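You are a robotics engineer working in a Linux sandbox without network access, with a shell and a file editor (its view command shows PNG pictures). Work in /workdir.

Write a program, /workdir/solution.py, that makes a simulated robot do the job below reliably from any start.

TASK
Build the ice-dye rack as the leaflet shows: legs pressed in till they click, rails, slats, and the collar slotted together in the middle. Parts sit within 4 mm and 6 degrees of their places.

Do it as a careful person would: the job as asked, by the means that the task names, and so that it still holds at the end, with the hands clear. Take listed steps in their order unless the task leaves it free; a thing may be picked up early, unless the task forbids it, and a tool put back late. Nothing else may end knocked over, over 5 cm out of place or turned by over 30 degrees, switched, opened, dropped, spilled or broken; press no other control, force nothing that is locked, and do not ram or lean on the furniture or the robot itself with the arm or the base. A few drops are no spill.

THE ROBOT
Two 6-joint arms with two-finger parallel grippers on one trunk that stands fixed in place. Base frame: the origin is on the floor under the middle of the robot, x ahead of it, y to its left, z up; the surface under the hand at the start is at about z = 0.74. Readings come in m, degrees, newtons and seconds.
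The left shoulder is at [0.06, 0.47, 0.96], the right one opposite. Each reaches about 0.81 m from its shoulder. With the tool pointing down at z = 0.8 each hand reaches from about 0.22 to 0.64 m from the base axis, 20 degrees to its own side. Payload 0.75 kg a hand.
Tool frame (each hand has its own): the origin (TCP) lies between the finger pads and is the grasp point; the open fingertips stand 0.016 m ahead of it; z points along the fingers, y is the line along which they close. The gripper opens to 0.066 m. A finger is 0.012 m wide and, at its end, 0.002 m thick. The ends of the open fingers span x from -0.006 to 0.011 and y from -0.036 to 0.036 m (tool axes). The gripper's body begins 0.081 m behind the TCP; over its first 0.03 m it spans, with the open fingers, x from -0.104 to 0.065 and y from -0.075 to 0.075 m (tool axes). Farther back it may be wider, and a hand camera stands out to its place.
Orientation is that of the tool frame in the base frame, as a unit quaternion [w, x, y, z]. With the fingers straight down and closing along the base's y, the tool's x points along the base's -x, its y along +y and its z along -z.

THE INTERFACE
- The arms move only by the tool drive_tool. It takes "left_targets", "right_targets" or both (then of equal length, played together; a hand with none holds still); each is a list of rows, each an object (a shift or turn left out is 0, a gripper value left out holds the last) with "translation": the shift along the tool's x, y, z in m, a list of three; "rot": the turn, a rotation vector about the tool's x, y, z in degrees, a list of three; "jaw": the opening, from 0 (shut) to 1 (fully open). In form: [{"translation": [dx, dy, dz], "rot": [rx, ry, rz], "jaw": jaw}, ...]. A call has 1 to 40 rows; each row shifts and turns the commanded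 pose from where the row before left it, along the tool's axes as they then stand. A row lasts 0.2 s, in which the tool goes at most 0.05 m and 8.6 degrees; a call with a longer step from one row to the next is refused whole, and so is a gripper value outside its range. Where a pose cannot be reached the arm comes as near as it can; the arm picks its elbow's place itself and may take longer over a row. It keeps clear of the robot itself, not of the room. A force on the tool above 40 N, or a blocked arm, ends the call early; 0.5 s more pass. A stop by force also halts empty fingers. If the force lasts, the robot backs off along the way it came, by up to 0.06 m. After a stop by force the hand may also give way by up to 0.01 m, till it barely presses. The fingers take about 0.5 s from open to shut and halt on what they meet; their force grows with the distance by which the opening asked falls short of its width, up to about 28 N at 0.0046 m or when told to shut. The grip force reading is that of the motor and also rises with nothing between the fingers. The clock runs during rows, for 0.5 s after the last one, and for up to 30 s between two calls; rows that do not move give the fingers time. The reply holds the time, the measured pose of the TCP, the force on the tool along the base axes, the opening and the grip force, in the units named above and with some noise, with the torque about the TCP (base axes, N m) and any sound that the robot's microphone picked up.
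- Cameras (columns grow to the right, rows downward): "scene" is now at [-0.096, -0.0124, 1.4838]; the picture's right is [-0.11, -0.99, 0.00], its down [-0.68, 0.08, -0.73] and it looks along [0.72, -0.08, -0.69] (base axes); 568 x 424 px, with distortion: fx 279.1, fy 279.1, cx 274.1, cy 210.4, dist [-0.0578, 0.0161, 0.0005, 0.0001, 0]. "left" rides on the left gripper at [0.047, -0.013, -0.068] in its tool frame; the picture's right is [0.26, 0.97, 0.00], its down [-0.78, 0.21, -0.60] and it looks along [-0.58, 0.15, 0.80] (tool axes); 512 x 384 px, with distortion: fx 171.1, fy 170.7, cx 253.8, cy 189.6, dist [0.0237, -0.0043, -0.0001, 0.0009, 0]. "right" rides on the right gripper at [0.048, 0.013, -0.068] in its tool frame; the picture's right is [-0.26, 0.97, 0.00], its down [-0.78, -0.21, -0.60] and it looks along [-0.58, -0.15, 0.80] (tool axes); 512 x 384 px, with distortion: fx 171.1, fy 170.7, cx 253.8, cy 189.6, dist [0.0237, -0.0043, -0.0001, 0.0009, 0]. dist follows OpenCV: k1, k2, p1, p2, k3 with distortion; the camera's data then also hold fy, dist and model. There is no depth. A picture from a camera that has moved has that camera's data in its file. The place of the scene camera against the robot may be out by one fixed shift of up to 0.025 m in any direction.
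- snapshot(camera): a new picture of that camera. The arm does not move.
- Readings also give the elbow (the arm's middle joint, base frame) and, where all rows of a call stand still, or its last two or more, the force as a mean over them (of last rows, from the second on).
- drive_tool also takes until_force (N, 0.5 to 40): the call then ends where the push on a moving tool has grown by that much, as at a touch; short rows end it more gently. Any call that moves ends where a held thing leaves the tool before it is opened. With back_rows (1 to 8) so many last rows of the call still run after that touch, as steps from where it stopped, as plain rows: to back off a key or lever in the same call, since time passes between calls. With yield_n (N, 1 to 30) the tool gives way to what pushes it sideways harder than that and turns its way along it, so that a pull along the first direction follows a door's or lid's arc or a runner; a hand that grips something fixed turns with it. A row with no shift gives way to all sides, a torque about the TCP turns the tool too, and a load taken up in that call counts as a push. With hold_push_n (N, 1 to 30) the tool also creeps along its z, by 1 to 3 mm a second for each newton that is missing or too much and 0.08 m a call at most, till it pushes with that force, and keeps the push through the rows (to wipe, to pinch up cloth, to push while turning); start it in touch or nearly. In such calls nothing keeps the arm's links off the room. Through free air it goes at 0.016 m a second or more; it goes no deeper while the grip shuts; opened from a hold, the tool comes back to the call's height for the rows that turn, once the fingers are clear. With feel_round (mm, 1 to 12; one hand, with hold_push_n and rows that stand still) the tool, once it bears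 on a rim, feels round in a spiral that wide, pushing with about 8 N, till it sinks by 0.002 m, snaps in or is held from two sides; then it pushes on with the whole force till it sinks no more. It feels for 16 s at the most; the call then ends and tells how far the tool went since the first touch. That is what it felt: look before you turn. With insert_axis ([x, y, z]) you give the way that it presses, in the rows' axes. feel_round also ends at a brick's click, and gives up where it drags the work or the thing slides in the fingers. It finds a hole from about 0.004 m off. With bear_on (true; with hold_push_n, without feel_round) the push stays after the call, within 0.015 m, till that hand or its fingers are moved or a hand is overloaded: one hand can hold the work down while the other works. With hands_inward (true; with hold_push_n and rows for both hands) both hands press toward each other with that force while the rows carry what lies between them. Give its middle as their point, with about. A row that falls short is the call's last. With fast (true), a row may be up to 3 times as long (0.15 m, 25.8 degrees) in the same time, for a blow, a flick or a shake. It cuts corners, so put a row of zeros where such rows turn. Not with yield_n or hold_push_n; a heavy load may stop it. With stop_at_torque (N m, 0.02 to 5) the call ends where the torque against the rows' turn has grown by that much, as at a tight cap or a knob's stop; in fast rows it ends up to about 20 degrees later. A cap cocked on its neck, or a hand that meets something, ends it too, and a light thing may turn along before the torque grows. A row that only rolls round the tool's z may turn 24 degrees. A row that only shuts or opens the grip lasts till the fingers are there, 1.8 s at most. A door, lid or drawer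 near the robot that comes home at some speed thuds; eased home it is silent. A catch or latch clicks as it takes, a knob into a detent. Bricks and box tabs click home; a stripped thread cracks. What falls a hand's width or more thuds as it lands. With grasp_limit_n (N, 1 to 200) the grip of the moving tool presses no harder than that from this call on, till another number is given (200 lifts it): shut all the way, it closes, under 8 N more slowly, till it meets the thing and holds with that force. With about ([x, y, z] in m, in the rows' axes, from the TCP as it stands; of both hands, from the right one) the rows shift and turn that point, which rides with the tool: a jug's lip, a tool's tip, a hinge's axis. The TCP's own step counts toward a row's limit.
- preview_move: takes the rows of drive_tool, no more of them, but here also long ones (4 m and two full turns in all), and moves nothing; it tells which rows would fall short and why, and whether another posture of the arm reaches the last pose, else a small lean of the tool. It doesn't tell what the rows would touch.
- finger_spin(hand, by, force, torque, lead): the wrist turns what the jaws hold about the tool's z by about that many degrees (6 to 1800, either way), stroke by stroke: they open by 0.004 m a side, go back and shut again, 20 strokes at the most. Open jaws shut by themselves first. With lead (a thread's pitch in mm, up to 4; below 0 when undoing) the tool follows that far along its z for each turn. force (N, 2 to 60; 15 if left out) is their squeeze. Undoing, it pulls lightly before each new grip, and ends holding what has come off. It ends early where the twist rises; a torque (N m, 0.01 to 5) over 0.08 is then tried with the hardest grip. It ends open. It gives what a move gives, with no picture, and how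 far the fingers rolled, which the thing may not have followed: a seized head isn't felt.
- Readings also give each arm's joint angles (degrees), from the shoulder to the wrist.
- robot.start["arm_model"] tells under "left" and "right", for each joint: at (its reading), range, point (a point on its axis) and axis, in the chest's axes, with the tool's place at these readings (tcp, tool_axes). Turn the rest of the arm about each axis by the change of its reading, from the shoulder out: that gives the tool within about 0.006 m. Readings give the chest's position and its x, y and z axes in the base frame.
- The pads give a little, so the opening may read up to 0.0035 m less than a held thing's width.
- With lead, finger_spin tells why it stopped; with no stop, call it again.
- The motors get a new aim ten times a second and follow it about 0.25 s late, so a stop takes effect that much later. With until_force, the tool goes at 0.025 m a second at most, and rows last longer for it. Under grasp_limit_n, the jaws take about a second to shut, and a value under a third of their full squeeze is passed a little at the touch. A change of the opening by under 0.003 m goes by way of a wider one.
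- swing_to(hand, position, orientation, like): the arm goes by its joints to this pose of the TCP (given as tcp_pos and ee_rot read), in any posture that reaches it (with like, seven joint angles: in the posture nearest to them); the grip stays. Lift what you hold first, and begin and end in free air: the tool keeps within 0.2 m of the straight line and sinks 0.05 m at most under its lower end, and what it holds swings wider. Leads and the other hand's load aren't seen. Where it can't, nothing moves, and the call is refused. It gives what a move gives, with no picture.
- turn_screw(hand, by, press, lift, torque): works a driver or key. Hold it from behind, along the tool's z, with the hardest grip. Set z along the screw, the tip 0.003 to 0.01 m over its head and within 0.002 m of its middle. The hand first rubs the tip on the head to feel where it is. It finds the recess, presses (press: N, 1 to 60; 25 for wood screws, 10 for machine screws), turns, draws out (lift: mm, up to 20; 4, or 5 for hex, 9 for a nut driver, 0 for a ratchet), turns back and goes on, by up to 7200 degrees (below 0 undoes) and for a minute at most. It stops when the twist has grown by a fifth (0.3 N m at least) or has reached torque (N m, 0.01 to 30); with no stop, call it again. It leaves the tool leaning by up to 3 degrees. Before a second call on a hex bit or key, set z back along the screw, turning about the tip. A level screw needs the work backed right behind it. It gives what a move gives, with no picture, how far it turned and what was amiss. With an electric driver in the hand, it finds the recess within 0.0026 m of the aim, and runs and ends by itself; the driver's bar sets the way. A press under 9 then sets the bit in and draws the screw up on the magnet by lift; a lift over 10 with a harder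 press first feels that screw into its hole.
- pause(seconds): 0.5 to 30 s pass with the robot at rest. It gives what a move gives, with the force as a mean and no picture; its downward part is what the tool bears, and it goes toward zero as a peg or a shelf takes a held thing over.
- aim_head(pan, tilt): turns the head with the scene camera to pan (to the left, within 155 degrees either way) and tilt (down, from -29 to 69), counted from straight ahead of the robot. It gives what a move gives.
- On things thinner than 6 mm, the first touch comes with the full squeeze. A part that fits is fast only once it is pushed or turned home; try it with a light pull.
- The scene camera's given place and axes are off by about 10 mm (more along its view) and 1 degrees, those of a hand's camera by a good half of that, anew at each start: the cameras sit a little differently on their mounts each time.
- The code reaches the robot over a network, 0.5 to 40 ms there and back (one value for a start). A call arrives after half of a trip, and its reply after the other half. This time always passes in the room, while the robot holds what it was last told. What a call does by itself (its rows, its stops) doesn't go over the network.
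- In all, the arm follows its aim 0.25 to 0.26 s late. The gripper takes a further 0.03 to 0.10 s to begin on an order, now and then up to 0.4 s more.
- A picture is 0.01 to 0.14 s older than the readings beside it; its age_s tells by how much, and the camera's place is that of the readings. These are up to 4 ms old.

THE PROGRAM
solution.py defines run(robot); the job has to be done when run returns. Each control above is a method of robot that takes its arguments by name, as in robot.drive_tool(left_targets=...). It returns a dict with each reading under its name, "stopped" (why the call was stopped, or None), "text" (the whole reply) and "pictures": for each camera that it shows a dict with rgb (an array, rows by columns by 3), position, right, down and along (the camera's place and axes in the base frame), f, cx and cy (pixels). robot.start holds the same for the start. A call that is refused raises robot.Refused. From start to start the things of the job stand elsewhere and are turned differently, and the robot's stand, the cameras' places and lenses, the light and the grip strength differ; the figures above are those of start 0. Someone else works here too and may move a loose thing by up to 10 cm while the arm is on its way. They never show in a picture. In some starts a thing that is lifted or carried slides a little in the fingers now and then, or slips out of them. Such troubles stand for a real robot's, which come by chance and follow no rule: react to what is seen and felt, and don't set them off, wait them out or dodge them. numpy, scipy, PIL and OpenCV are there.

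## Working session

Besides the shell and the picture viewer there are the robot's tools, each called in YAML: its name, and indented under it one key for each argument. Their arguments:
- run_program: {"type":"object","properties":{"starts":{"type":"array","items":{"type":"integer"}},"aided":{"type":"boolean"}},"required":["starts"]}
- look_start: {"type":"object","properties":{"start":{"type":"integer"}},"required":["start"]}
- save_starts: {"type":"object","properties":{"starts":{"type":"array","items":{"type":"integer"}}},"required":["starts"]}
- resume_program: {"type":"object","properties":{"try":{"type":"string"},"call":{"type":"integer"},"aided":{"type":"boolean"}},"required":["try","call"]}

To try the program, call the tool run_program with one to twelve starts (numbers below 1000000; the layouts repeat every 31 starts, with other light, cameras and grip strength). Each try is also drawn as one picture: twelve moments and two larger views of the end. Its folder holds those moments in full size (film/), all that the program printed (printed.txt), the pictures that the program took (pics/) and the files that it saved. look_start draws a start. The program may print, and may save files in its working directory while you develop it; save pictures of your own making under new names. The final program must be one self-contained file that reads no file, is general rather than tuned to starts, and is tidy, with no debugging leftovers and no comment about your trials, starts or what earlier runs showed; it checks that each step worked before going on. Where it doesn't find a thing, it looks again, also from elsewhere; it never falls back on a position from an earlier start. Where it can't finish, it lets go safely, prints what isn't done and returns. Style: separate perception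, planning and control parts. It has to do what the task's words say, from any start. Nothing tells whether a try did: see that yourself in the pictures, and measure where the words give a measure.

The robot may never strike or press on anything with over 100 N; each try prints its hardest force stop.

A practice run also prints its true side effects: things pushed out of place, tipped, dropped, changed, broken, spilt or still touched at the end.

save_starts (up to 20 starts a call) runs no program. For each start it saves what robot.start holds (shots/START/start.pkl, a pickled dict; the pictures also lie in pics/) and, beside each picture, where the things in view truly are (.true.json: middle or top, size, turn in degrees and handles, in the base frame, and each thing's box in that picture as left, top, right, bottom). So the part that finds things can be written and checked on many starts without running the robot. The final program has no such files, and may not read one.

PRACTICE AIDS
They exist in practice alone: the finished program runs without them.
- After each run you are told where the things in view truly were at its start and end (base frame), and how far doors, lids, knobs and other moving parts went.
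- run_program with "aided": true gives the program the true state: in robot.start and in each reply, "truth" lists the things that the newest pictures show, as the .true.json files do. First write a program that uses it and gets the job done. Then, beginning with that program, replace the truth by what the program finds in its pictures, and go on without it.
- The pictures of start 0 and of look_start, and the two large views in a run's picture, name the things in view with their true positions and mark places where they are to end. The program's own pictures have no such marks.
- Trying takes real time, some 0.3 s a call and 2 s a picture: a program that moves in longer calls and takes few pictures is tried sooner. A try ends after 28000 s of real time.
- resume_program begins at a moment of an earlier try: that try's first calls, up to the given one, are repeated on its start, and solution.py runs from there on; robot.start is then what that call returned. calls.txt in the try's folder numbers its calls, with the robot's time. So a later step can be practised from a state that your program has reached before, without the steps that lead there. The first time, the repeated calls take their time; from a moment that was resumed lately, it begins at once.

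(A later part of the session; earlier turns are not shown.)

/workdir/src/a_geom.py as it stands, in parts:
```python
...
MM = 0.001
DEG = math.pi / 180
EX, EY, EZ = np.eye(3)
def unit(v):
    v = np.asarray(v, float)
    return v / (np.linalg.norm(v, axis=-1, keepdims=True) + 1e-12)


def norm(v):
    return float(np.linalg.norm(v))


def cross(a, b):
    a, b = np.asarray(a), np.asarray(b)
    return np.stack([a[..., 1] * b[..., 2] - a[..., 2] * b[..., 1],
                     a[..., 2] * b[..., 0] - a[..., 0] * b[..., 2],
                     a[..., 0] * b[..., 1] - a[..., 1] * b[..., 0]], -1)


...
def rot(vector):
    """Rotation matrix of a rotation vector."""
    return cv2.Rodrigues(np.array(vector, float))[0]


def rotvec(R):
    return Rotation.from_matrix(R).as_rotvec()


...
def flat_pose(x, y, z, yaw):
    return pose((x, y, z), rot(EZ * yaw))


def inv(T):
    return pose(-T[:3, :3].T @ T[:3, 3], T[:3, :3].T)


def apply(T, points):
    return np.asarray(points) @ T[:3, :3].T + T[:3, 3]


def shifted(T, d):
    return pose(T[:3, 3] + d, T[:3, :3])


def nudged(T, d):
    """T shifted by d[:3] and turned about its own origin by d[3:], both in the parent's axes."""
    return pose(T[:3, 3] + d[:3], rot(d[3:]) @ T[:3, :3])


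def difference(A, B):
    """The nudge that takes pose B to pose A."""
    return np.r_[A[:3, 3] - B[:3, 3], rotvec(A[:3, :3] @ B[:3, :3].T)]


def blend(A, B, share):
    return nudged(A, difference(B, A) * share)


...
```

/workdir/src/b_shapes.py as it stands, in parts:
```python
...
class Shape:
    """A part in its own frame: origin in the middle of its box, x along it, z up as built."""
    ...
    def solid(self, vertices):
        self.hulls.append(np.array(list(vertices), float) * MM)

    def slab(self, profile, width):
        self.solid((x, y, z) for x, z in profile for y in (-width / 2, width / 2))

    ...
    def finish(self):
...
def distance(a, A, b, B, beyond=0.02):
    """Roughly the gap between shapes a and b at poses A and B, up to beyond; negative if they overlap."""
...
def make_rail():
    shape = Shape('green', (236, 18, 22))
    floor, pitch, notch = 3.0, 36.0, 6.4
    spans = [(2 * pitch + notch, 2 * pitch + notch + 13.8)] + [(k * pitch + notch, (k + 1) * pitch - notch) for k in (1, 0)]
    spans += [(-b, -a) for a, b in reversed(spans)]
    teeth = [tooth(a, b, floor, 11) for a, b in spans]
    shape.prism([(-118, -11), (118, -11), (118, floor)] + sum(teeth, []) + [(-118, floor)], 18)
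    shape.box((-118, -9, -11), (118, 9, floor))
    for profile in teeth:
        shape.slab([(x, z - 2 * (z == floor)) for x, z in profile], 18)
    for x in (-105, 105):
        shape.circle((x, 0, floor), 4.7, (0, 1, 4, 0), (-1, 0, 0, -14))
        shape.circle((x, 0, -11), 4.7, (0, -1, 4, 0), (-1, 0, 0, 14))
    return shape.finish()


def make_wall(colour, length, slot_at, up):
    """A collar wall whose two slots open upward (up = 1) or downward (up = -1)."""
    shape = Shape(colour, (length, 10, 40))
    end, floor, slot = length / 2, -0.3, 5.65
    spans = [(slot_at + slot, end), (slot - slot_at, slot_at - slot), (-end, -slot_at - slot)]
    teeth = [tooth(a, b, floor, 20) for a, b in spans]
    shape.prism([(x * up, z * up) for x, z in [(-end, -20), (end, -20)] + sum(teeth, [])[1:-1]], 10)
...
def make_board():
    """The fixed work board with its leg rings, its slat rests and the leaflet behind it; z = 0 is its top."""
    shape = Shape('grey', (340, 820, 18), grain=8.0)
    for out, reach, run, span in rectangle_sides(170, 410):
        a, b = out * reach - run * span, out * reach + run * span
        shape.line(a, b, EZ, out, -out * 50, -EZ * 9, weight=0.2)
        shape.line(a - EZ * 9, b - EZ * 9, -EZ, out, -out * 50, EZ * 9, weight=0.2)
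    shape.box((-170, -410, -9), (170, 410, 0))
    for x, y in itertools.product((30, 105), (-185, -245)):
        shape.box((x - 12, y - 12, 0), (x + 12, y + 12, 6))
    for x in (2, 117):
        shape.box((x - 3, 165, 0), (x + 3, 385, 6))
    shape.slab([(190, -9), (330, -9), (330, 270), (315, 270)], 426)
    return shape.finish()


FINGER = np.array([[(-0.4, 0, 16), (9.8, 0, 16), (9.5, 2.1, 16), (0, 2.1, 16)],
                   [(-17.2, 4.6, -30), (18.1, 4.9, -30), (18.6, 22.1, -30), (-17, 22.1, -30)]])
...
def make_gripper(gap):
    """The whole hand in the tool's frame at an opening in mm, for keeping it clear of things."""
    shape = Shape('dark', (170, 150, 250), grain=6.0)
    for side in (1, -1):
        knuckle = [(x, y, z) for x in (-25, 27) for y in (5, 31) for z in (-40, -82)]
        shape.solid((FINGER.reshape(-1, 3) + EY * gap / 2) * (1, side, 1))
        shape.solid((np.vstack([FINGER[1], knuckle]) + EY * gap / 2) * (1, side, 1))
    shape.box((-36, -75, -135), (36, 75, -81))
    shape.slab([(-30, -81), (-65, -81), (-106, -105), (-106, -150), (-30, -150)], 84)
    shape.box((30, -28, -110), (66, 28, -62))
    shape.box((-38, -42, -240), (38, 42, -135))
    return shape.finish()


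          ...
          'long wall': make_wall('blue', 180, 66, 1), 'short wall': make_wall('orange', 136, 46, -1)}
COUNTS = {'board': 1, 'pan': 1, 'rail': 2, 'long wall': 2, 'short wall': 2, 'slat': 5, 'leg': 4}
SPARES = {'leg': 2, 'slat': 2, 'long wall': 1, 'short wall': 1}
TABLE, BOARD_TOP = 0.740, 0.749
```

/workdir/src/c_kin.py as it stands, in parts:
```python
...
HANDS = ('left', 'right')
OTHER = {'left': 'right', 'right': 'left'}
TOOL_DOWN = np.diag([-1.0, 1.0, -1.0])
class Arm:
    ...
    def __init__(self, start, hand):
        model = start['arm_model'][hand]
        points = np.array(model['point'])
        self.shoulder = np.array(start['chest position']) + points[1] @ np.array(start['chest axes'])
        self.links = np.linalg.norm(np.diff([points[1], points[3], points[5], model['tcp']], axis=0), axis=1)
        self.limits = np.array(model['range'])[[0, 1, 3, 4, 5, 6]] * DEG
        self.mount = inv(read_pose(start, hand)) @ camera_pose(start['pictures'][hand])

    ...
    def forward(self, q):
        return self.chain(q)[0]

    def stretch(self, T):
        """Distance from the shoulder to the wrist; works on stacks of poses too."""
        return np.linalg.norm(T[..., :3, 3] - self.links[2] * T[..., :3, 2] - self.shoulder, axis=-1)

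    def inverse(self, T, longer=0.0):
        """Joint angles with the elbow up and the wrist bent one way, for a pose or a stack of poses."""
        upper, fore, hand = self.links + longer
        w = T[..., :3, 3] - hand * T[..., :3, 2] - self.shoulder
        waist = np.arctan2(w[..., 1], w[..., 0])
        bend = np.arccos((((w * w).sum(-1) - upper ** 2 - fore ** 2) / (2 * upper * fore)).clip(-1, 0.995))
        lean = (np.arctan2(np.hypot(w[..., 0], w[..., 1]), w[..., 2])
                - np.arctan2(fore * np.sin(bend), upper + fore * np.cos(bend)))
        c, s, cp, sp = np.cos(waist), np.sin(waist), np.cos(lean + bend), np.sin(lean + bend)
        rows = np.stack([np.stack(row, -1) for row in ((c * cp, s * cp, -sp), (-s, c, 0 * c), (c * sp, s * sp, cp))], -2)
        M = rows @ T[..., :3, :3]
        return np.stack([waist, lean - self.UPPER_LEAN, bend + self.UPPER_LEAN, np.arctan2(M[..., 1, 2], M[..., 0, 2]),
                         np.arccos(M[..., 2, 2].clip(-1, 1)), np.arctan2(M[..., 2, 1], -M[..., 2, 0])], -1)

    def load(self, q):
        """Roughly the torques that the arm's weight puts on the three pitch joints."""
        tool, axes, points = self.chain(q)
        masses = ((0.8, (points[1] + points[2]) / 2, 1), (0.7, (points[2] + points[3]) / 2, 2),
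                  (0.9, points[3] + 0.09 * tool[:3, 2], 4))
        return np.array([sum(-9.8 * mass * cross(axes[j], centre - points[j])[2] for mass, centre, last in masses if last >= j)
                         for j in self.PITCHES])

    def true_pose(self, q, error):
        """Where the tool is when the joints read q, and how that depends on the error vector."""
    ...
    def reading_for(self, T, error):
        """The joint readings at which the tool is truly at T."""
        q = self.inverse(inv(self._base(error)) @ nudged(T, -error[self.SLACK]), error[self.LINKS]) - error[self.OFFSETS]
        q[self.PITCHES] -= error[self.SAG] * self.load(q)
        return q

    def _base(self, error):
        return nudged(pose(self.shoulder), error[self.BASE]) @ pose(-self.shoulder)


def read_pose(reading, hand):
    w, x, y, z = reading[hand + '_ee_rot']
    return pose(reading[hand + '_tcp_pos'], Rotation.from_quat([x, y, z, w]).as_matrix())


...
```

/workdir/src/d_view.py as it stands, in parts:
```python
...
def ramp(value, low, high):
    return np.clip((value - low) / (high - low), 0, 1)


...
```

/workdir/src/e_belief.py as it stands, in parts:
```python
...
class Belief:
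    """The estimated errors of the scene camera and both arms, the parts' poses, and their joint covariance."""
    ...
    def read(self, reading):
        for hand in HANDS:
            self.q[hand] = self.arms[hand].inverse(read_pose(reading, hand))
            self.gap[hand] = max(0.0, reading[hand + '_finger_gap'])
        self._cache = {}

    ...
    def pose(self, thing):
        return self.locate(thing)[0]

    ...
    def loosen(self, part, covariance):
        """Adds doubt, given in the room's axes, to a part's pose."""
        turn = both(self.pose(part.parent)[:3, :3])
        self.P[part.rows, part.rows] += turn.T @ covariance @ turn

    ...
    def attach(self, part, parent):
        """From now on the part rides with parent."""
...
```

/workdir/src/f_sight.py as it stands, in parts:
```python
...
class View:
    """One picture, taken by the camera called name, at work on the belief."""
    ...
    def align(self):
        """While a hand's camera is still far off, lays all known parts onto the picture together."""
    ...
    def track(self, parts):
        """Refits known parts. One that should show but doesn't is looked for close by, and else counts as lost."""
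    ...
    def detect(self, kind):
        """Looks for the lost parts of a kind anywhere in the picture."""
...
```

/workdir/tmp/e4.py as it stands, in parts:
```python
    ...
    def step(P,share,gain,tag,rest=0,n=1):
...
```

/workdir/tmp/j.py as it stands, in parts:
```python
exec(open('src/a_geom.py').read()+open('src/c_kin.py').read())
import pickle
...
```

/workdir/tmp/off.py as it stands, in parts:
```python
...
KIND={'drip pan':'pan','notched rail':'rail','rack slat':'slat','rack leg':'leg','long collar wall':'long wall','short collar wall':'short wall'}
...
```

```bash
cd /workdir && python3 - <<'EOF'
s=open('src/b_shapes.py').read()
s=s.replace('''        shape.solid((FINGER.reshape(-1, 3) + EY * gap / 2) * (1, side, 1))
''','''        shape.solid((np.vstack([FINGER.reshape(-1, 3), (-6, 0, 16), (-6, 2, 16)]) + EY * gap / 2) * (1, side, 1))
''')
open('src/b_shapes.py','w').write(s)
s=open('src/c_kin.py').read()
s=s.replace('''    def _base(self, error):''','''    def rough_reading(self, T, error):
        """As reading_for, for a stack of poses, leaving out the smallest terms."""
        return self.inverse(inv(self._base(error)) @ T, error[self.LINKS]) - error[self.OFFSETS]

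    def _base(self, error):''')
old=s[s.index("    def stretch(self, T):"):s.index("    def inverse(self")]
open('tmp/stretch.txt','w').write(old)
s=s.replace(old,'')
open('src/c_kin.py','w').write(s)
EOF
cat > src/g_plan.py <<'EOF'


# ======================================================================================
# Planning, part 1: where the parts belong, and the ways to hold them
# ======================================================================================
class Seat:
    """A part's place in the pan's frame; depth is how far the part sinks between first touch and home."""

    def __init__(self, kind, x, y, z, yaw, depth):
        self.kind, self.T, self.depth = kind, flat_pose(x * MM, y * MM, z * MM, yaw * DEG), depth * MM


def leaflet_steps():
    """The seats, step by step as the leaflet shows them."""
    return [[Seat('leg', x, y, 23.5, 0, 19.4) for x in (-105, 105) for y in (-68, 68)],
            [Seat('rail', 0, y, 54.7, 0, 12.3) for y in (-68, 68)],
            [Seat('slat', 36 * k, 0, 63.7, 90, 8) for k in range(-2, 3)],
            [Seat('long wall', 0, y, 89.7, 0, 0) for y in (-46, 46)],
            [Seat('short wall', x, 0, 89.7, 90, 40) for x in (-66, 66)]]


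@functools.lru_cache(maxsize=None)
def symmetries(kind):
    """The turns that leave a part looking the same."""
    return np.array([flat_pose(0, 0, 0, a * DEG) for a in range(0, 360, 15 if kind == 'leg' else 180)])


class Grasp:
    """The tool's pose T in a part's frame, the direction it comes from, and the width between the fingers."""

    def __init__(self, T, approach, width, cost=0.0):
        self.T, self.approach, self.width, self.cost = T, approach, width, cost


def grasp_family(approach, closing, width, depth, sites):
    """Grasps through each site at several leans, with the fingertips' lowest corner depth mm beyond the site."""
    upright = np.array([cross(closing, approach), closing, approach]).T
    for site, lean in itertools.product(sites, np.arange(-45, 46, 15) * DEG):
        R = upright @ rot(EY * lean)
        advance = (depth - 8 * abs(math.sin(lean))) / math.cos(lean)
        origin = np.array(site) + R @ (-2, 0, advance - 16)
        off_centre = norm(np.array(site) - approach * (site @ approach)) / 70
        yield Grasp(pose(origin * MM, R), approach, width, 0.6 * (lean / (45 * DEG)) ** 2 + 0.7 * off_centre ** 2)


@functools.lru_cache(maxsize=None)
def grasps_for(kind):
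    """Every grasp of a kind of part, for each side that it may rest on."""
    def along(places, z=0.0):
        return [np.array([x, 0, z]) for x in sorted({sign * x for x in places for sign in (1, -1)})]

    families = {
        'leg': [(-EZ, EY, 18, 13, [EZ * 8]), (EX, EY, 18, 6.5, [EZ * z for z in (-24, -12, 0, 12)])],
        'slat': [(-EZ, EY, 12, 4, along((0, 20, 40, 52)))],
        'rail': [(-EZ, EY, 18, 4, along((0, 18, 36, 54, 72), -4)), (EZ, EY, 18, 6, along((18, 54))),
                 (EY, EZ, 22, 6, along((18, 54)))],
        'long wall': [(-EZ, EY, 10, 10, along((0, 20, 40), 8)), (EZ, EY, 10, 10, along((0, 45), -8)),
                      (EY, EZ, 40, 3, along((0, 22, 44)))],
        'short wall': [(-EZ, EY, 10, 8, along((0, 15, 30, 58), 10)), (EZ, EY, 10, 10, along((0, 25), -8)),
                       (EY, EZ, 40, 3, along((0, 24)))],
        'pan': [(-EZ, EY, 2.4, 6, [np.array([x, 98.6, 4]) for x in (-60, -30, 0, 30, 60)]),
                (-EZ, EX, 2.4, 6, [np.array([133.5, y, 4]) for y in (-30, 0, 30)])]}
    return [grasp for family in families[kind] for grasp in grasp_family(*family)]


# ======================================================================================
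# Planning, part 2: reach, clearance, and the choice of hands and grasps
# ======================================================================================
HOVER = 45 * MM
HANDOVER_COST = 3.0
OPENINGS = ((22, 0.0), (11, 0.3))


class Way:
    """One way for a hand to hold a part at a pose: the grasp, the symmetry it is turned by, the room around it."""

    def __init__(self, hand, grasp, symmetry, cost, opening=0.0):
        self.hand, self.grasp, self.symmetry, self.cost, self.opening = hand, grasp, symmetry, cost, opening

    def tool(self, T):
        return T @ self.symmetry @ self.grasp.T

    def backed_off(self, T, gap):
        return shifted(self.tool(T), -gap * (T @ self.symmetry)[:3, :3] @ self.grasp.approach)


class Spot:
    """All ways for one hand to hold a part that rests at T. Clearance is worked out only when asked for."""

    def __init__(self, planner, hand, part, T, grasps, lift=HOVER):
        self.planner, self.hand, self.part, self.T, self.grasps = planner, hand, part, T, grasps
        self.turns = symmetries(part.kind)
        frames = T @ self.turns
        tools = frames[None] @ np.array([g.T for g in grasps])[:, None]
        raised = tools + pose(EZ * lift) - np.eye(4)
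        down = np.array([g.approach for g in grasps]) @ frames[:, 2, :3].T
        self.costs = np.maximum(planner.strain(hand, tools), planner.strain(hand, raised))
        self.costs[(down > -0.85) | (np.abs(tools[..., 2, 1]) > (0.14 if part.kind == 'leg' else 0.5))] = np.inf
        self.bounds, self.known = self.costs.min(1), {}

    def best(self, index):
        """The cheapest clear way with that grasp, or None."""
        if index not in self.known:
            best, grasp = None, self.grasps[index]
            for turn in np.argsort(self.costs[index]):
                cost = self.costs[index, turn]
                if not cost < (best.cost if best else np.inf):
                    break
                way = Way(self.hand, grasp, self.turns[turn], cost)
                for extra, price in OPENINGS:
                    room = self.planner.room(way.tool(self.T), min(66, grasp.width + extra), self.part)
                    total = cost + price + 1.5 * ramp(room, 8 * MM, 1.5 * MM)
                    if room > 1.5 * MM and total < (best.cost if best else np.inf):
                        best = Way(self.hand, grasp, self.turns[turn], total, min(66, grasp.width + extra))
                    if room > 8 * MM:
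                        break
            self.known[index] = best
        return self.known[index]


class Held:
    """Stands in for a Spot once the part is in the hand: there is just the one grasp."""

    def __init__(self, hand, grasp):
        self.hand, self.grasps, self.bounds = hand, [grasp], np.zeros(1)

    def best(self, index):
        return Way(self.hand, self.grasps[index], np.eye(4), 0.0)


class Plan:
    """Pick by one way and place by another; with a handover, the part meets the taker at the pose meeting."""

    def __init__(self, cost, pick, place, taker=None, meeting=None):
        self.cost, self.pick, self.place, self.taker, self.meeting = cost, pick, place, taker, meeting


class Planner:
    SPINE = np.array([[0.002, 0, 0.008, 1], [0, 0, -0.03, 1], [0, 0, -0.105, 1], [0, 0, -0.2, 1]])
    GIRTH = np.array([0.008, 0.026, 0.07, 0.045])

    def __init__(self, belief):
        self.belief = belief

    def strain(self, hand, tools):
        """How awkward tool poses are for an arm; infinite where it can't take them."""
        arm = self.belief.arms[hand]
        q = arm.rough_reading(tools, self.belief.error(hand))
        outward = np.sin(q[..., 1] + arm.UPPER_LEAN) * np.sin(q[..., 0]) * arm.links[0] * np.sign(arm.shoulder[1])
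        cost = (ramp(q[..., 2], 62 * DEG, 31 * DEG) ** 2 + ramp(q[..., 4], 35 * DEG, 18 * DEG)
                + 0.3 * (q[..., 3] / math.pi) ** 2 + 0.3 * (q[..., 5] / math.pi) ** 4
                + (hand == 'left') * 3 * ramp(outward, -0.02, 0.02))
        inside = ((q > arm.limits[:, 0] + 6 * DEG) & (q < arm.limits[:, 1] - 6 * DEG)).all(-1)
        return np.where(inside & (q[..., 2] > 31 * DEG) & (q[..., 4] > 18 * DEG), cost, np.inf)

    def gap_to_things(self, shape, T, without, beyond):
        """The gap between a shape and everything on the table; the table and the board count a little farther."""
        belief = self.belief
        lowest = float((shape.wire @ T[2, :3]).min() + T[2, 3])
        gap = min(beyond, lowest - TABLE + 6 * MM)
        for part in belief.parts:
            if part.lost or part in without or part.parent in HANDS:
                continue
            placed = belief.pose(part)
            if part is belief.board:
                gap = min(gap, distance(shape, T, LEAFLET, placed, beyond + 0.01) - 0.01)
            if lowest - (part.shape.corners @ placed[2, :3]).max() - placed[2, 3] < beyond:
                gap = min(gap, distance(shape, T, part.shape, placed, beyond) + 6 * MM * (part is belief.board))
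        return gap

    def room(self, tool, opening, part):
        return self.gap_to_things(make_gripper(round(opening)), tool, [part], 9 * MM)

    def spots(self, part, T, lift=HOVER):
        return [Spot(self, hand, part, T, grasps_for(part.kind), lift) for hand in HANDS]

    def transfer(self, part, sources, goal, lift):
        """The cheapest plan that takes the part from one of the sources to the pose goal, or None."""
        best = Plan(np.inf, None, None)
        for source in sources:
            target = Spot(self, source.hand, part, goal, source.grasps, lift)
            bounds = source.bounds + target.bounds + [g.cost for g in source.grasps]
            for index in np.argsort(bounds):
                if not bounds[index] < best.cost:
                    break
                place = target.best(index)
                pick = place and source.best(index)
                if pick and pick.cost + place.cost + pick.grasp.cost < best.cost:
                    best = Plan(pick.cost + place.cost + pick.grasp.cost, pick, place)
        if best.cost > HANDOVER_COST and part.kind != 'pan':
            for source in sources:
                target = Spot(self, OTHER[source.hand], part, goal, grasps_for(part.kind), lift)
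                best = self._by_handover(part, source, target, best)
        return best if best.pick else None

    def _by_handover(self, part, source, target, best):
        givers, takers = np.flatnonzero(np.isfinite(source.bounds)), np.flatnonzero(np.isfinite(target.bounds))
        if not len(givers) or not len(takers):
            return best
        turns = symmetries(part.kind)
        a = (np.array([source.grasps[i].T for i in givers]) @ self.SPINE.T)[:, :3]
        b = (turns[None] @ np.array([target.grasps[i].T for i in takers])[:, None] @ self.SPINE.T)[..., :3, :]
        apart = np.linalg.norm(a[:, None, None, :, :, None] - b[None, :, :, :, None, :], axis=3)
        apart = (apart - self.GIRTH[:, None] - self.GIRTH).min((-1, -2))
        prices = [np.array([spot.bounds[i] + spot.grasps[i].cost for i in rows]) for spot, rows in ((source, givers), (target, takers))]
        bounds = HANDOVER_COST + prices[0][:, None, None] + prices[1][None, :, None] + 1.5 * ramp(apart, 0.04, 0.0)
        bounds[apart < -0.006] = np.inf
        checks = 0
        for flat in np.argsort(bounds, axis=None):
            i, j, k = np.unravel_index(flat, bounds.shape)
            if not bounds[i, j, k] < best.cost or checks > 250:
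                break
            pick = source.best(givers[i])
            place = pick and target.best(takers[j])
            if not place:
                continue
            cost = bounds[i, j, k] + pick.cost - source.bounds[givers[i]] + place.cost - target.bounds[takers[j]]
            taker = Way(target.hand, place.grasp, turns[k], 0.0, place.grasp.width + 20)
            if cost < best.cost:
                checks += 1
                price, meeting = self._meeting(part, pick, taker)
                if cost + price < best.cost:
                    best = Plan(cost + price, pick, place, taker, meeting)
        return best

    def _meeting(self, part, giver, taker):
        """The price and the pose of the best place in the air at which both hands can hold the part."""
        held, coming = giver.grasp.T, taker.tool(np.eye(4))
        side = unit(held[:3, 2] - coming[:3, 2]) * (-1 if giver.hand == 'left' else 1)
        common = held[:3, 2] + coming[:3, 2]
        common = unit(common if norm(common) > 0.05 else cross(side, held[:3, 1] + 0.01))
        if norm(cross(side, common)) < 0.9:
            return np.inf, None
        frame = np.array([cross(side, -common), side, -common])
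        poses = np.array([pose((x, 0, 0.97), rot(EY * -pitch * DEG) @ frame) for x in (0.34, 0.4) for pitch in (0, 25, 50, 75)])
        backed = taker.backed_off(np.eye(4), HOVER)
        costs = self.strain(giver.hand, poses @ held) + np.maximum(*(self.strain(taker.hand, poses @ T) for T in (coming, backed)))
        if not np.isfinite(costs.min()):
            return np.inf, None
        shapes = make_gripper(round(giver.grasp.width + 20)), make_gripper(round(taker.opening))
        leaving = shifted(held, -HOVER / 2 * giver.grasp.approach)
        gap = min(distance(shapes[0], A, shapes[1], B, 0.03)
                  for A, B in ((held, coming), (held, blend(coming, backed, 0.5)), (leaving, coming)))
        return (np.inf if gap < 7 * MM else costs.min() + 1.5 * ramp(gap, 0.025, 0.007)), poses[costs.argmin()]

    def route(self, hand, q_goal):
        """Joint readings that lead a hand and its load to q_goal, raised at the shoulder as far as needed."""
        belief = self.belief
        arm, q_now, error = belief.arms[hand], belief.q[hand], belief.error(hand)
        bodies = [(make_gripper(2 * round(belief.gap[hand] / MM / 2)), np.eye(4))]
        bodies += [(part.shape, part.local) for part in belief.parts if part.parent == hand and not part.lost]
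        other = make_gripper(66), belief.pose(OTHER[hand])
        count = int(np.clip(np.abs(q_goal - q_now).max() / (6 * DEG), 3, 16))
        best = np.inf, None
        for lift in np.array([0, 3, 6, 10, 14, 19, 25]) * DEG:
            corners = [q_now - lift * np.eye(6)[1], q_goal - lift * np.eye(6)[1]]
            cost = lift / DEG * 0.01
            for q in np.linspace(*corners, count + 1)[1:-1]:
                tool = arm.true_pose(q, error)[0]
                gap = min(min(self.gap_to_things(shape, tool @ T, [], 0.03), distance(shape, tool @ T, *other, 0.03))
                          for shape, T in bodies)
                cost += ramp(gap, 0.028, -0.01) ** 2 * 5
                if cost > best[0]:
                    break
            best = min(best, (cost, corners * int(lift > 0) + [q_goal]), key=lambda item: item[0])
            if best[0] < lift / DEG * 0.01 + 0.03:
                break
        return best[1]
EOF
python3 - <<'EOF'
s=open('/workdir/src/b_shapes.py').read()
s=s.replace('''    shape.slab([(190, -9), (330, -9), (330, 270), (315, 270)], 426)
    return shape.finish()
''','''    return shape.finish()


def make_leaflet():
    """The leaflet and its stand, in the board's frame."""
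    shape = Shape('white', (140, 426, 280), grain=12.0)
    shape.slab([(192, -9), (330, -9), (330, 270), (317, 270)], 426)
    return shape.finish()
''').replace('"""The fixed work board with its leg rings, its slat rests and the leaflet behind it; z = 0 is its top."""','"""The fixed work board with its leg rings and its slat rests; z = 0 is its top."""')
s=s.replace("COUNTS = {","LEAFLET = make_leaflet()\nCOUNTS = {")
open('/workdir/src/b_shapes.py','w').write(s)
EOF
cat > tmp/t20.py <<'EOF'
exec(open('/workdir/tmp/off.py').read())
def ideal(s):
    st=pickle.load(open(f'shots/{s}/start.pkl','rb')); b=Belief(st); seen=[]
    for f in glob.glob(f'shots/{s}/pics/*.true.json'):
        tr=json.load(open(f)); tr=tr if isinstance(tr,list) else tr['things']
        for t in tr:
            if t['name'] in KIND and not any(u['name']==t['name'] and norm(np.array(u['centre'])-t['centre'])<0.01 for u in seen): seen.append(t)
    return st,b,seen
if __name__=='__main__':
    st,b,seen=ideal(2); print(seen[0]); print([t for t in seen if t['tilt']>30])
EOF
python3 tmp/t20.py
```

```text
{'name': 'drip pan', 'centre': [0.469, 0.048, 0.761], 'size': [0.27, 0.2, 0.024], 'yaw': 179.0, 'tilt': 0, 'foot_top_z': [0.749, 0.773], 'box': [229, 205, 307, 287]}
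[{'name': 'rack leg', 'centre': [0.709, -0.244, 0.749], 'size': [0.018, 0.018, 0.065], 'yaw': 87.0, 'tilt': 90, 'foot_top_z': [0.736, 0.761]}]
```

```bash
cd /workdir && python3 - <<'EOF'
s=open('src/c_kin.py').read()
s=s.replace("def inverse(self, T, longer=0.0):","def inverse(self, T, longer=0.0, straightest=1.0):").replace(".clip(-1, 0.995))",".clip(-1, straightest))")
s=s.replace('''        q = self.inverse(inv(self._base(error)) @ nudged(T, -error[self.SLACK]), error[self.LINKS]) - error[self.OFFSETS]
''','''        q = self.rough_reading(nudged(T, -error[self.SLACK]), error)
''')
s=s.replace('''"""As reading_for, for a stack of poses, leaving out the smallest terms."""
        return self.inverse(inv(self._base(error)) @ T, error[self.LINKS]) - error[self.OFFSETS]''','''"""As reading_for, for a stack of poses, leaving out the smallest terms. The elbow stays a little bent."""
        straightest = math.cos(10 * DEG + error[self.OFFSETS][2])
        return self.inverse(inv(self._base(error)) @ T, error[self.LINKS], straightest) - error[self.OFFSETS]''')
open('src/c_kin.py','w').write(s)
s=open('src/g_plan.py').read()
s=s.replace("def __init__(self, planner, hand, part, T, grasps, lift=HOVER):","def __init__(self, planner, hand, part, T, grasps, lift=0.01):").replace("def spots(self, part, T, lift=HOVER):\n        return [Spot(self, hand, part, T, grasps_for(part.kind), lift) for hand in HANDS]","def spots(self, part, T):\n        return [Spot(self, hand, part, T, grasps_for(part.kind)) for hand in HANDS]")
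s=s.replace('''    """A part's place in the pan's frame; depth is how far the part sinks between first touch and home."""

    def __init__(self, kind, x, y, z, yaw, depth):
        self.kind, self.T, self.depth = kind, flat_pose(x * MM, y * MM, z * MM, yaw * DEG), depth * MM
''','''    """A part's place in the pan's frame. The part is free above the height entry and guided below the height guided."""

    def __init__(self, kind, x, y, z, yaw, entry, guided):
        self.kind, self.T = kind, flat_pose(x * MM, y * MM, z * MM, yaw * DEG)
        self.entry, self.guided = entry * MM, guided * MM
''')
s=s.replace("0, 19.4) for","0, 19.4, 16) for").replace("0, 12.3) for","0, 12.3, 9) for").replace("90, 8) for","90, 8, 4) for").replace("89.7, 0, 0) for","89.7, 0, 0, 0) for").replace("90, 40) for","90, 40, 3) for")
open('src/g_plan.py','w').write(s)
EOF
cat > src/h_control.py <<'EOF'


# ======================================================================================
# Control: soft joints, with friction fed forward and the rest corrected from the readings
# ======================================================================================
FULL_OPENING = 66.0


class Motion:
    """Drives the hands to true poses. Openings are in mm."""
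    LAG_MIDDLE = np.array([0, -0.6, 0.1, 0, -0.1, 0]) * DEG
    LAG_SWING = np.array([0.1, 1.4, 0.35, 0.25, 0.25, 0.25]) * DEG

    def __init__(self, robot, belief):
        self.robot, self.belief, self.reply = robot, belief, robot.start
        self.aim = {hand: read_pose(robot.start, hand) for hand in HANDS}
        self.goal = dict(belief.q)
        self.side = {hand: np.zeros(6) for hand in HANDS}
        self.trim = {hand: np.zeros(6) for hand in HANDS}

    def _rows_to(self, hand, T):
        """Rows that take the commanded pose to T."""
        start, rows = self.aim[hand], []
        span = difference(T, start)
        count = max(1, math.ceil(max(norm(span[:3]) / 0.048, norm(span[3:]) / (8.4 * DEG))))
        for i in range(count):
            reached = blend(start, T, (i + 1) / count)
            step, self.aim[hand] = inv(self.aim[hand]) @ reached, reached
            rows.append({'translation': step[:3, 3].tolist(), 'rot': (rotvec(step[:3, :3]) / DEG).tolist()})
        return rows

    def _rows_along(self, hand, path, pace):
        """Rows through a list of joint readings, at about pace metres a row."""
        arm, rows = self.belief.arms[hand], []
        for q in path:
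            poses = [arm.forward(between) for between in np.linspace(self.goal[hand], q, 4)]
            spans = [difference(b, a) for a, b in zip(poses, poses[1:])]
            count = max(1, math.ceil(3 * max(max(norm(s[:3]) / pace, norm(s[3:]) / (7.5 * DEG)) for s in spans)))
            for between in np.linspace(self.goal[hand], q, count + 1)[1:]:
                self.side[hand] = (self.side[hand] + (between - self.goal[hand]) / (0.5 * DEG)).clip(-1, 1)
                self.goal[hand] = between
                lag = self.LAG_MIDDLE + self.LAG_SWING * self.side[hand] + self.trim[hand]
                rows += self._rows_to(hand, arm.forward(between + lag))
        return rows

    def send(self, rows, **options):
        """Plays each hand's rows; tells whether they ran to their end."""
        count = max(map(len, rows.values()))
        for first in range(0, count, 40):
            targets = {hand + '_targets': (own + [{}] * count)[first:min(count, first + 40)] for hand, own in rows.items()}
            self.reply = self.robot.drive_tool(**targets, **options)
            self.belief.read(self.reply)
            if self.reply['stopped']:
                for hand in rows:
                    self.restart(hand)
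                return False
        return True

    def restart(self, hand):
        """After a stop, the command is taken to stand where the hand is."""
        self.aim[hand], self.goal[hand] = read_pose(self.reply, hand), self.belief.q[hand]
        self.trim[hand] = np.zeros(6)

    def follow(self, paths, opening=None, rest=1, pace=0.04):
        """Takes one hand or both through lists of joint readings."""
        rows = {hand: self._rows_along(hand, path, pace) + [{}] * rest for hand, path in paths.items()}
        if opening is not None:
            for own in rows.values():
                own[len(own) // 2] = dict(own[len(own) // 2], jaw=min(1.0, opening / FULL_OPENING))
        return self.send(rows)

    def joints(self, hand, T):
        return self.belief.arms[hand].reading_for(T, self.belief.error(hand))

    def line(self, hand, T, opening=None, rest=0, pace=0.015):
        """A straight move."""
        start = self.belief.arms[hand].true_pose(self.goal[hand], self.belief.error(hand))[0]
        count = max(1, math.ceil(norm(T[:3, 3] - start[:3, 3]) / pace))
        path = [self.joints(hand, blend(start, T, (i + 1) / count)) for i in range(count)]
        return self.follow({hand: path}, opening, rest)

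    def steer(self, hand, T, gain=0.5, rest=0):
        """A short move that also makes up for what the joints missed of the last one."""
        self.trim[hand] = (self.trim[hand] + gain * (self.goal[hand] - self.belief.q[hand])).clip(-1.2 * DEG, 1.2 * DEG)
        return self.line(hand, T, rest=rest)

    def forget_trim(self, hand):
        self.trim[hand] = np.zeros(6)

    def grip(self, hand, opening):
        """Sets the fingers and returns the opening that they reach."""
        self.send({hand: [{'jaw': min(1.0, opening / FULL_OPENING)}]})
        return self.belief.gap[hand] / MM

    def rest(self, hand, rows=1):
        return self.send({hand: [{}] * rows})

    def heard(self, word):
        return word in self.reply['text'].lower()
EOF
cat > src/i_job.py <<'EOF'


# ======================================================================================
# The job
# ======================================================================================
def tool_pose(hand, x, y, z, inward=0, pitch=0):
    """A pose on the hand's own side, with the fingers turned inward and pitched forward from straight down."""
    side = 1 if hand == 'left' else -1
    return pose((x, side * y, z), rot(EZ * -side * inward * DEG) @ rot(EY * -pitch * DEG) @ TOOL_DOWN)


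def miss(shape, T, goal):
    """How far the corners of a shape at T lie beside and above their places at goal."""
    offsets = apply(T, shape.corners) - apply(goal, shape.corners)
    return float(np.linalg.norm(offsets[:, :2], axis=1).max()), float(offsets[:, 2].mean())


class Builder:
    PARKED = (0.27, 0.40, 0.98)
    SURVEY = [(0.34, 0.30, 0.96, 0, 0), (0.50, 0.31, 0.94, 0, 15), (0.44, 0.08, 0.94, 20, 15)]

    def __init__(self, robot):
        self.robot, self.belief = robot, Belief(robot.start)
        self.motion, self.planner = Motion(robot, self.belief), Planner(self.belief)
        self.steps = leaflet_steps()
        self.grasp = None

    # ---- looking -------------------------------------------------------------------
    def shoot(self, camera):
        return self.robot.snapshot(camera=camera)['pictures'][camera]

    def study(self, camera, data, parts, search=()):
        view = View(self.belief, camera, data)
        if camera in HANDS:
            view.align()
        view.track(parts)
        for kind in search:
            view.detect(kind)
        return view

    def look(self, hand, *first):
        """A close look: the parts named, then the pan and the nearest others."""
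        belief, here = self.belief, self.belief.pose(hand)[:3, 3]
        others = [p for p in belief.parts[2:] if not p.lost and p not in first and p.parent not in HANDS]
        others.sort(key=lambda p: norm(belief.pose(p)[:3, 3] - here))
        return self.study(hand, self.shoot(hand), list(first) + [belief.pan] * (belief.pan not in first) + others[:3])

    def overview(self):
        self.park(*HANDS)
        self.study('scene', self.shoot('scene'), self.belief.parts, COUNTS)

    def survey(self):
        self.robot.aim_head(pan=0, tilt=50)
        self.overview()
        for place in self.SURVEY:
            for group in [HANDS] if place[1] > 0.2 else [HANDS[:1], HANDS[1:]]:
                goals = {hand: tool_pose(hand, *(place if hand in group else self.PARKED)) for hand in HANDS}
                self.motion.follow({hand: [self.motion.joints(hand, T)] for hand, T in goals.items()}, FULL_OPENING, rest=2)
                for hand, data in [(hand, self.shoot(hand)) for hand in group]:
                    self.study(hand, data, self.belief.parts, list(COUNTS)[1:])

    # ---- moving --------------------------------------------------------------------
    def travel(self, hand, T, opening=None):
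        self.motion.forget_trim(hand)
        return self.motion.follow({hand: self.planner.route(hand, self.motion.joints(hand, T))}, opening)

    def park(self, *hands):
        goals = {hand: self.motion.joints(hand, tool_pose(hand, *self.PARKED)) for hand in hands}
        paths = {hand: self.planner.route(hand, q) for hand, q in goals.items() if norm(q - self.belief.q[hand]) > 8 * DEG}
        if paths:
            self.motion.follow(paths)

    def widest(self, tool, part, least):
        """The fingers open as far as there is room, for the camera's sake."""
        return next((o for o in (FULL_OPENING, 48) if o > least and self.planner.room(tool, o, part) > 8 * MM), least)

    def settle(self, hand, tool, shape, offset, tolerance, tries=4):
        """Steers until a shape that rides at offset from the tool is where tool() wants it."""
        for _ in range(tries):
            beside, above = miss(shape, self.belief.pose(hand) @ offset, tool() @ offset)
            if beside < tolerance and abs(above) < 2 * MM:
                return True
            self.motion.steer(hand, tool())
        return False

    # ---- taking --------------------------------------------------------------------
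    def take(self, part, way):
        """Closes a hand on the part, looking twice on the way. Fails if the part isn't as the plan had it."""
        belief, motion, hand = self.belief, self.motion, way.hand
        planned = belief.pose(part)

        def tool(gap):
            return way.backed_off(belief.pose(part), gap)

        def as_planned():
            change = difference(belief.pose(part), planned)
            return not part.lost and norm(change[:3]) < 12 * MM and norm(change[3:]) < 10 * DEG

        free = part.parent not in HANDS
        self.travel(hand, tool(0.07), self.widest(tool(0.06), part, way.opening))
        self.look(hand, part)
        if not as_planned():
            return False
        motion.line(hand, tool(0.018), way.opening, rest=1)
        self.look(hand, part)
        if not as_planned():
            motion.line(hand, way.backed_off(planned, 0.07), pace=0.03)
            return False
        motion.steer(hand, tool(0.008))
        motion.steer(hand, tool(0.001))
        self.settle(hand, lambda: tool(0), part.shape, inv(tool(0)) @ belief.pose(part), 2.5 * MM, 2)
        short = norm(belief.pose(hand)[:3, 3] - tool(0)[:3, 3])
        if short < 4 * MM and abs(motion.grip(hand, 0) - way.grasp.width + 1.5) < 3.5:
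            self.hold(part, way)
            return True
        motion.grip(hand, way.opening)
        motion.line(hand, tool(0.07), pace=0.03)
        belief.loosen(part, wander(part, belief.pose(part)))
        return False

    def hold(self, part, way):
        """The closed fingers centre and square the part; along them it stays as it was."""
        belief, hand = self.belief, way.hand
        belief.attach(part, hand)
        nominal = inv(way.tool(np.eye(4)))
        change = difference(part.local, nominal) * (1, 0, 1, 0, 1, 0)
        belief.put(part, nudged(pose(), change) @ pose(R=nominal[:3, :3]) + pose(nominal[:3, 3] + 0) - np.eye(4), np.zeros((6, 6)), hand)
        self.grasp = Grasp(None, way.symmetry[:3, :3] @ way.grasp.approach, way.grasp.width)
EOF
```

```text
(no output)
```

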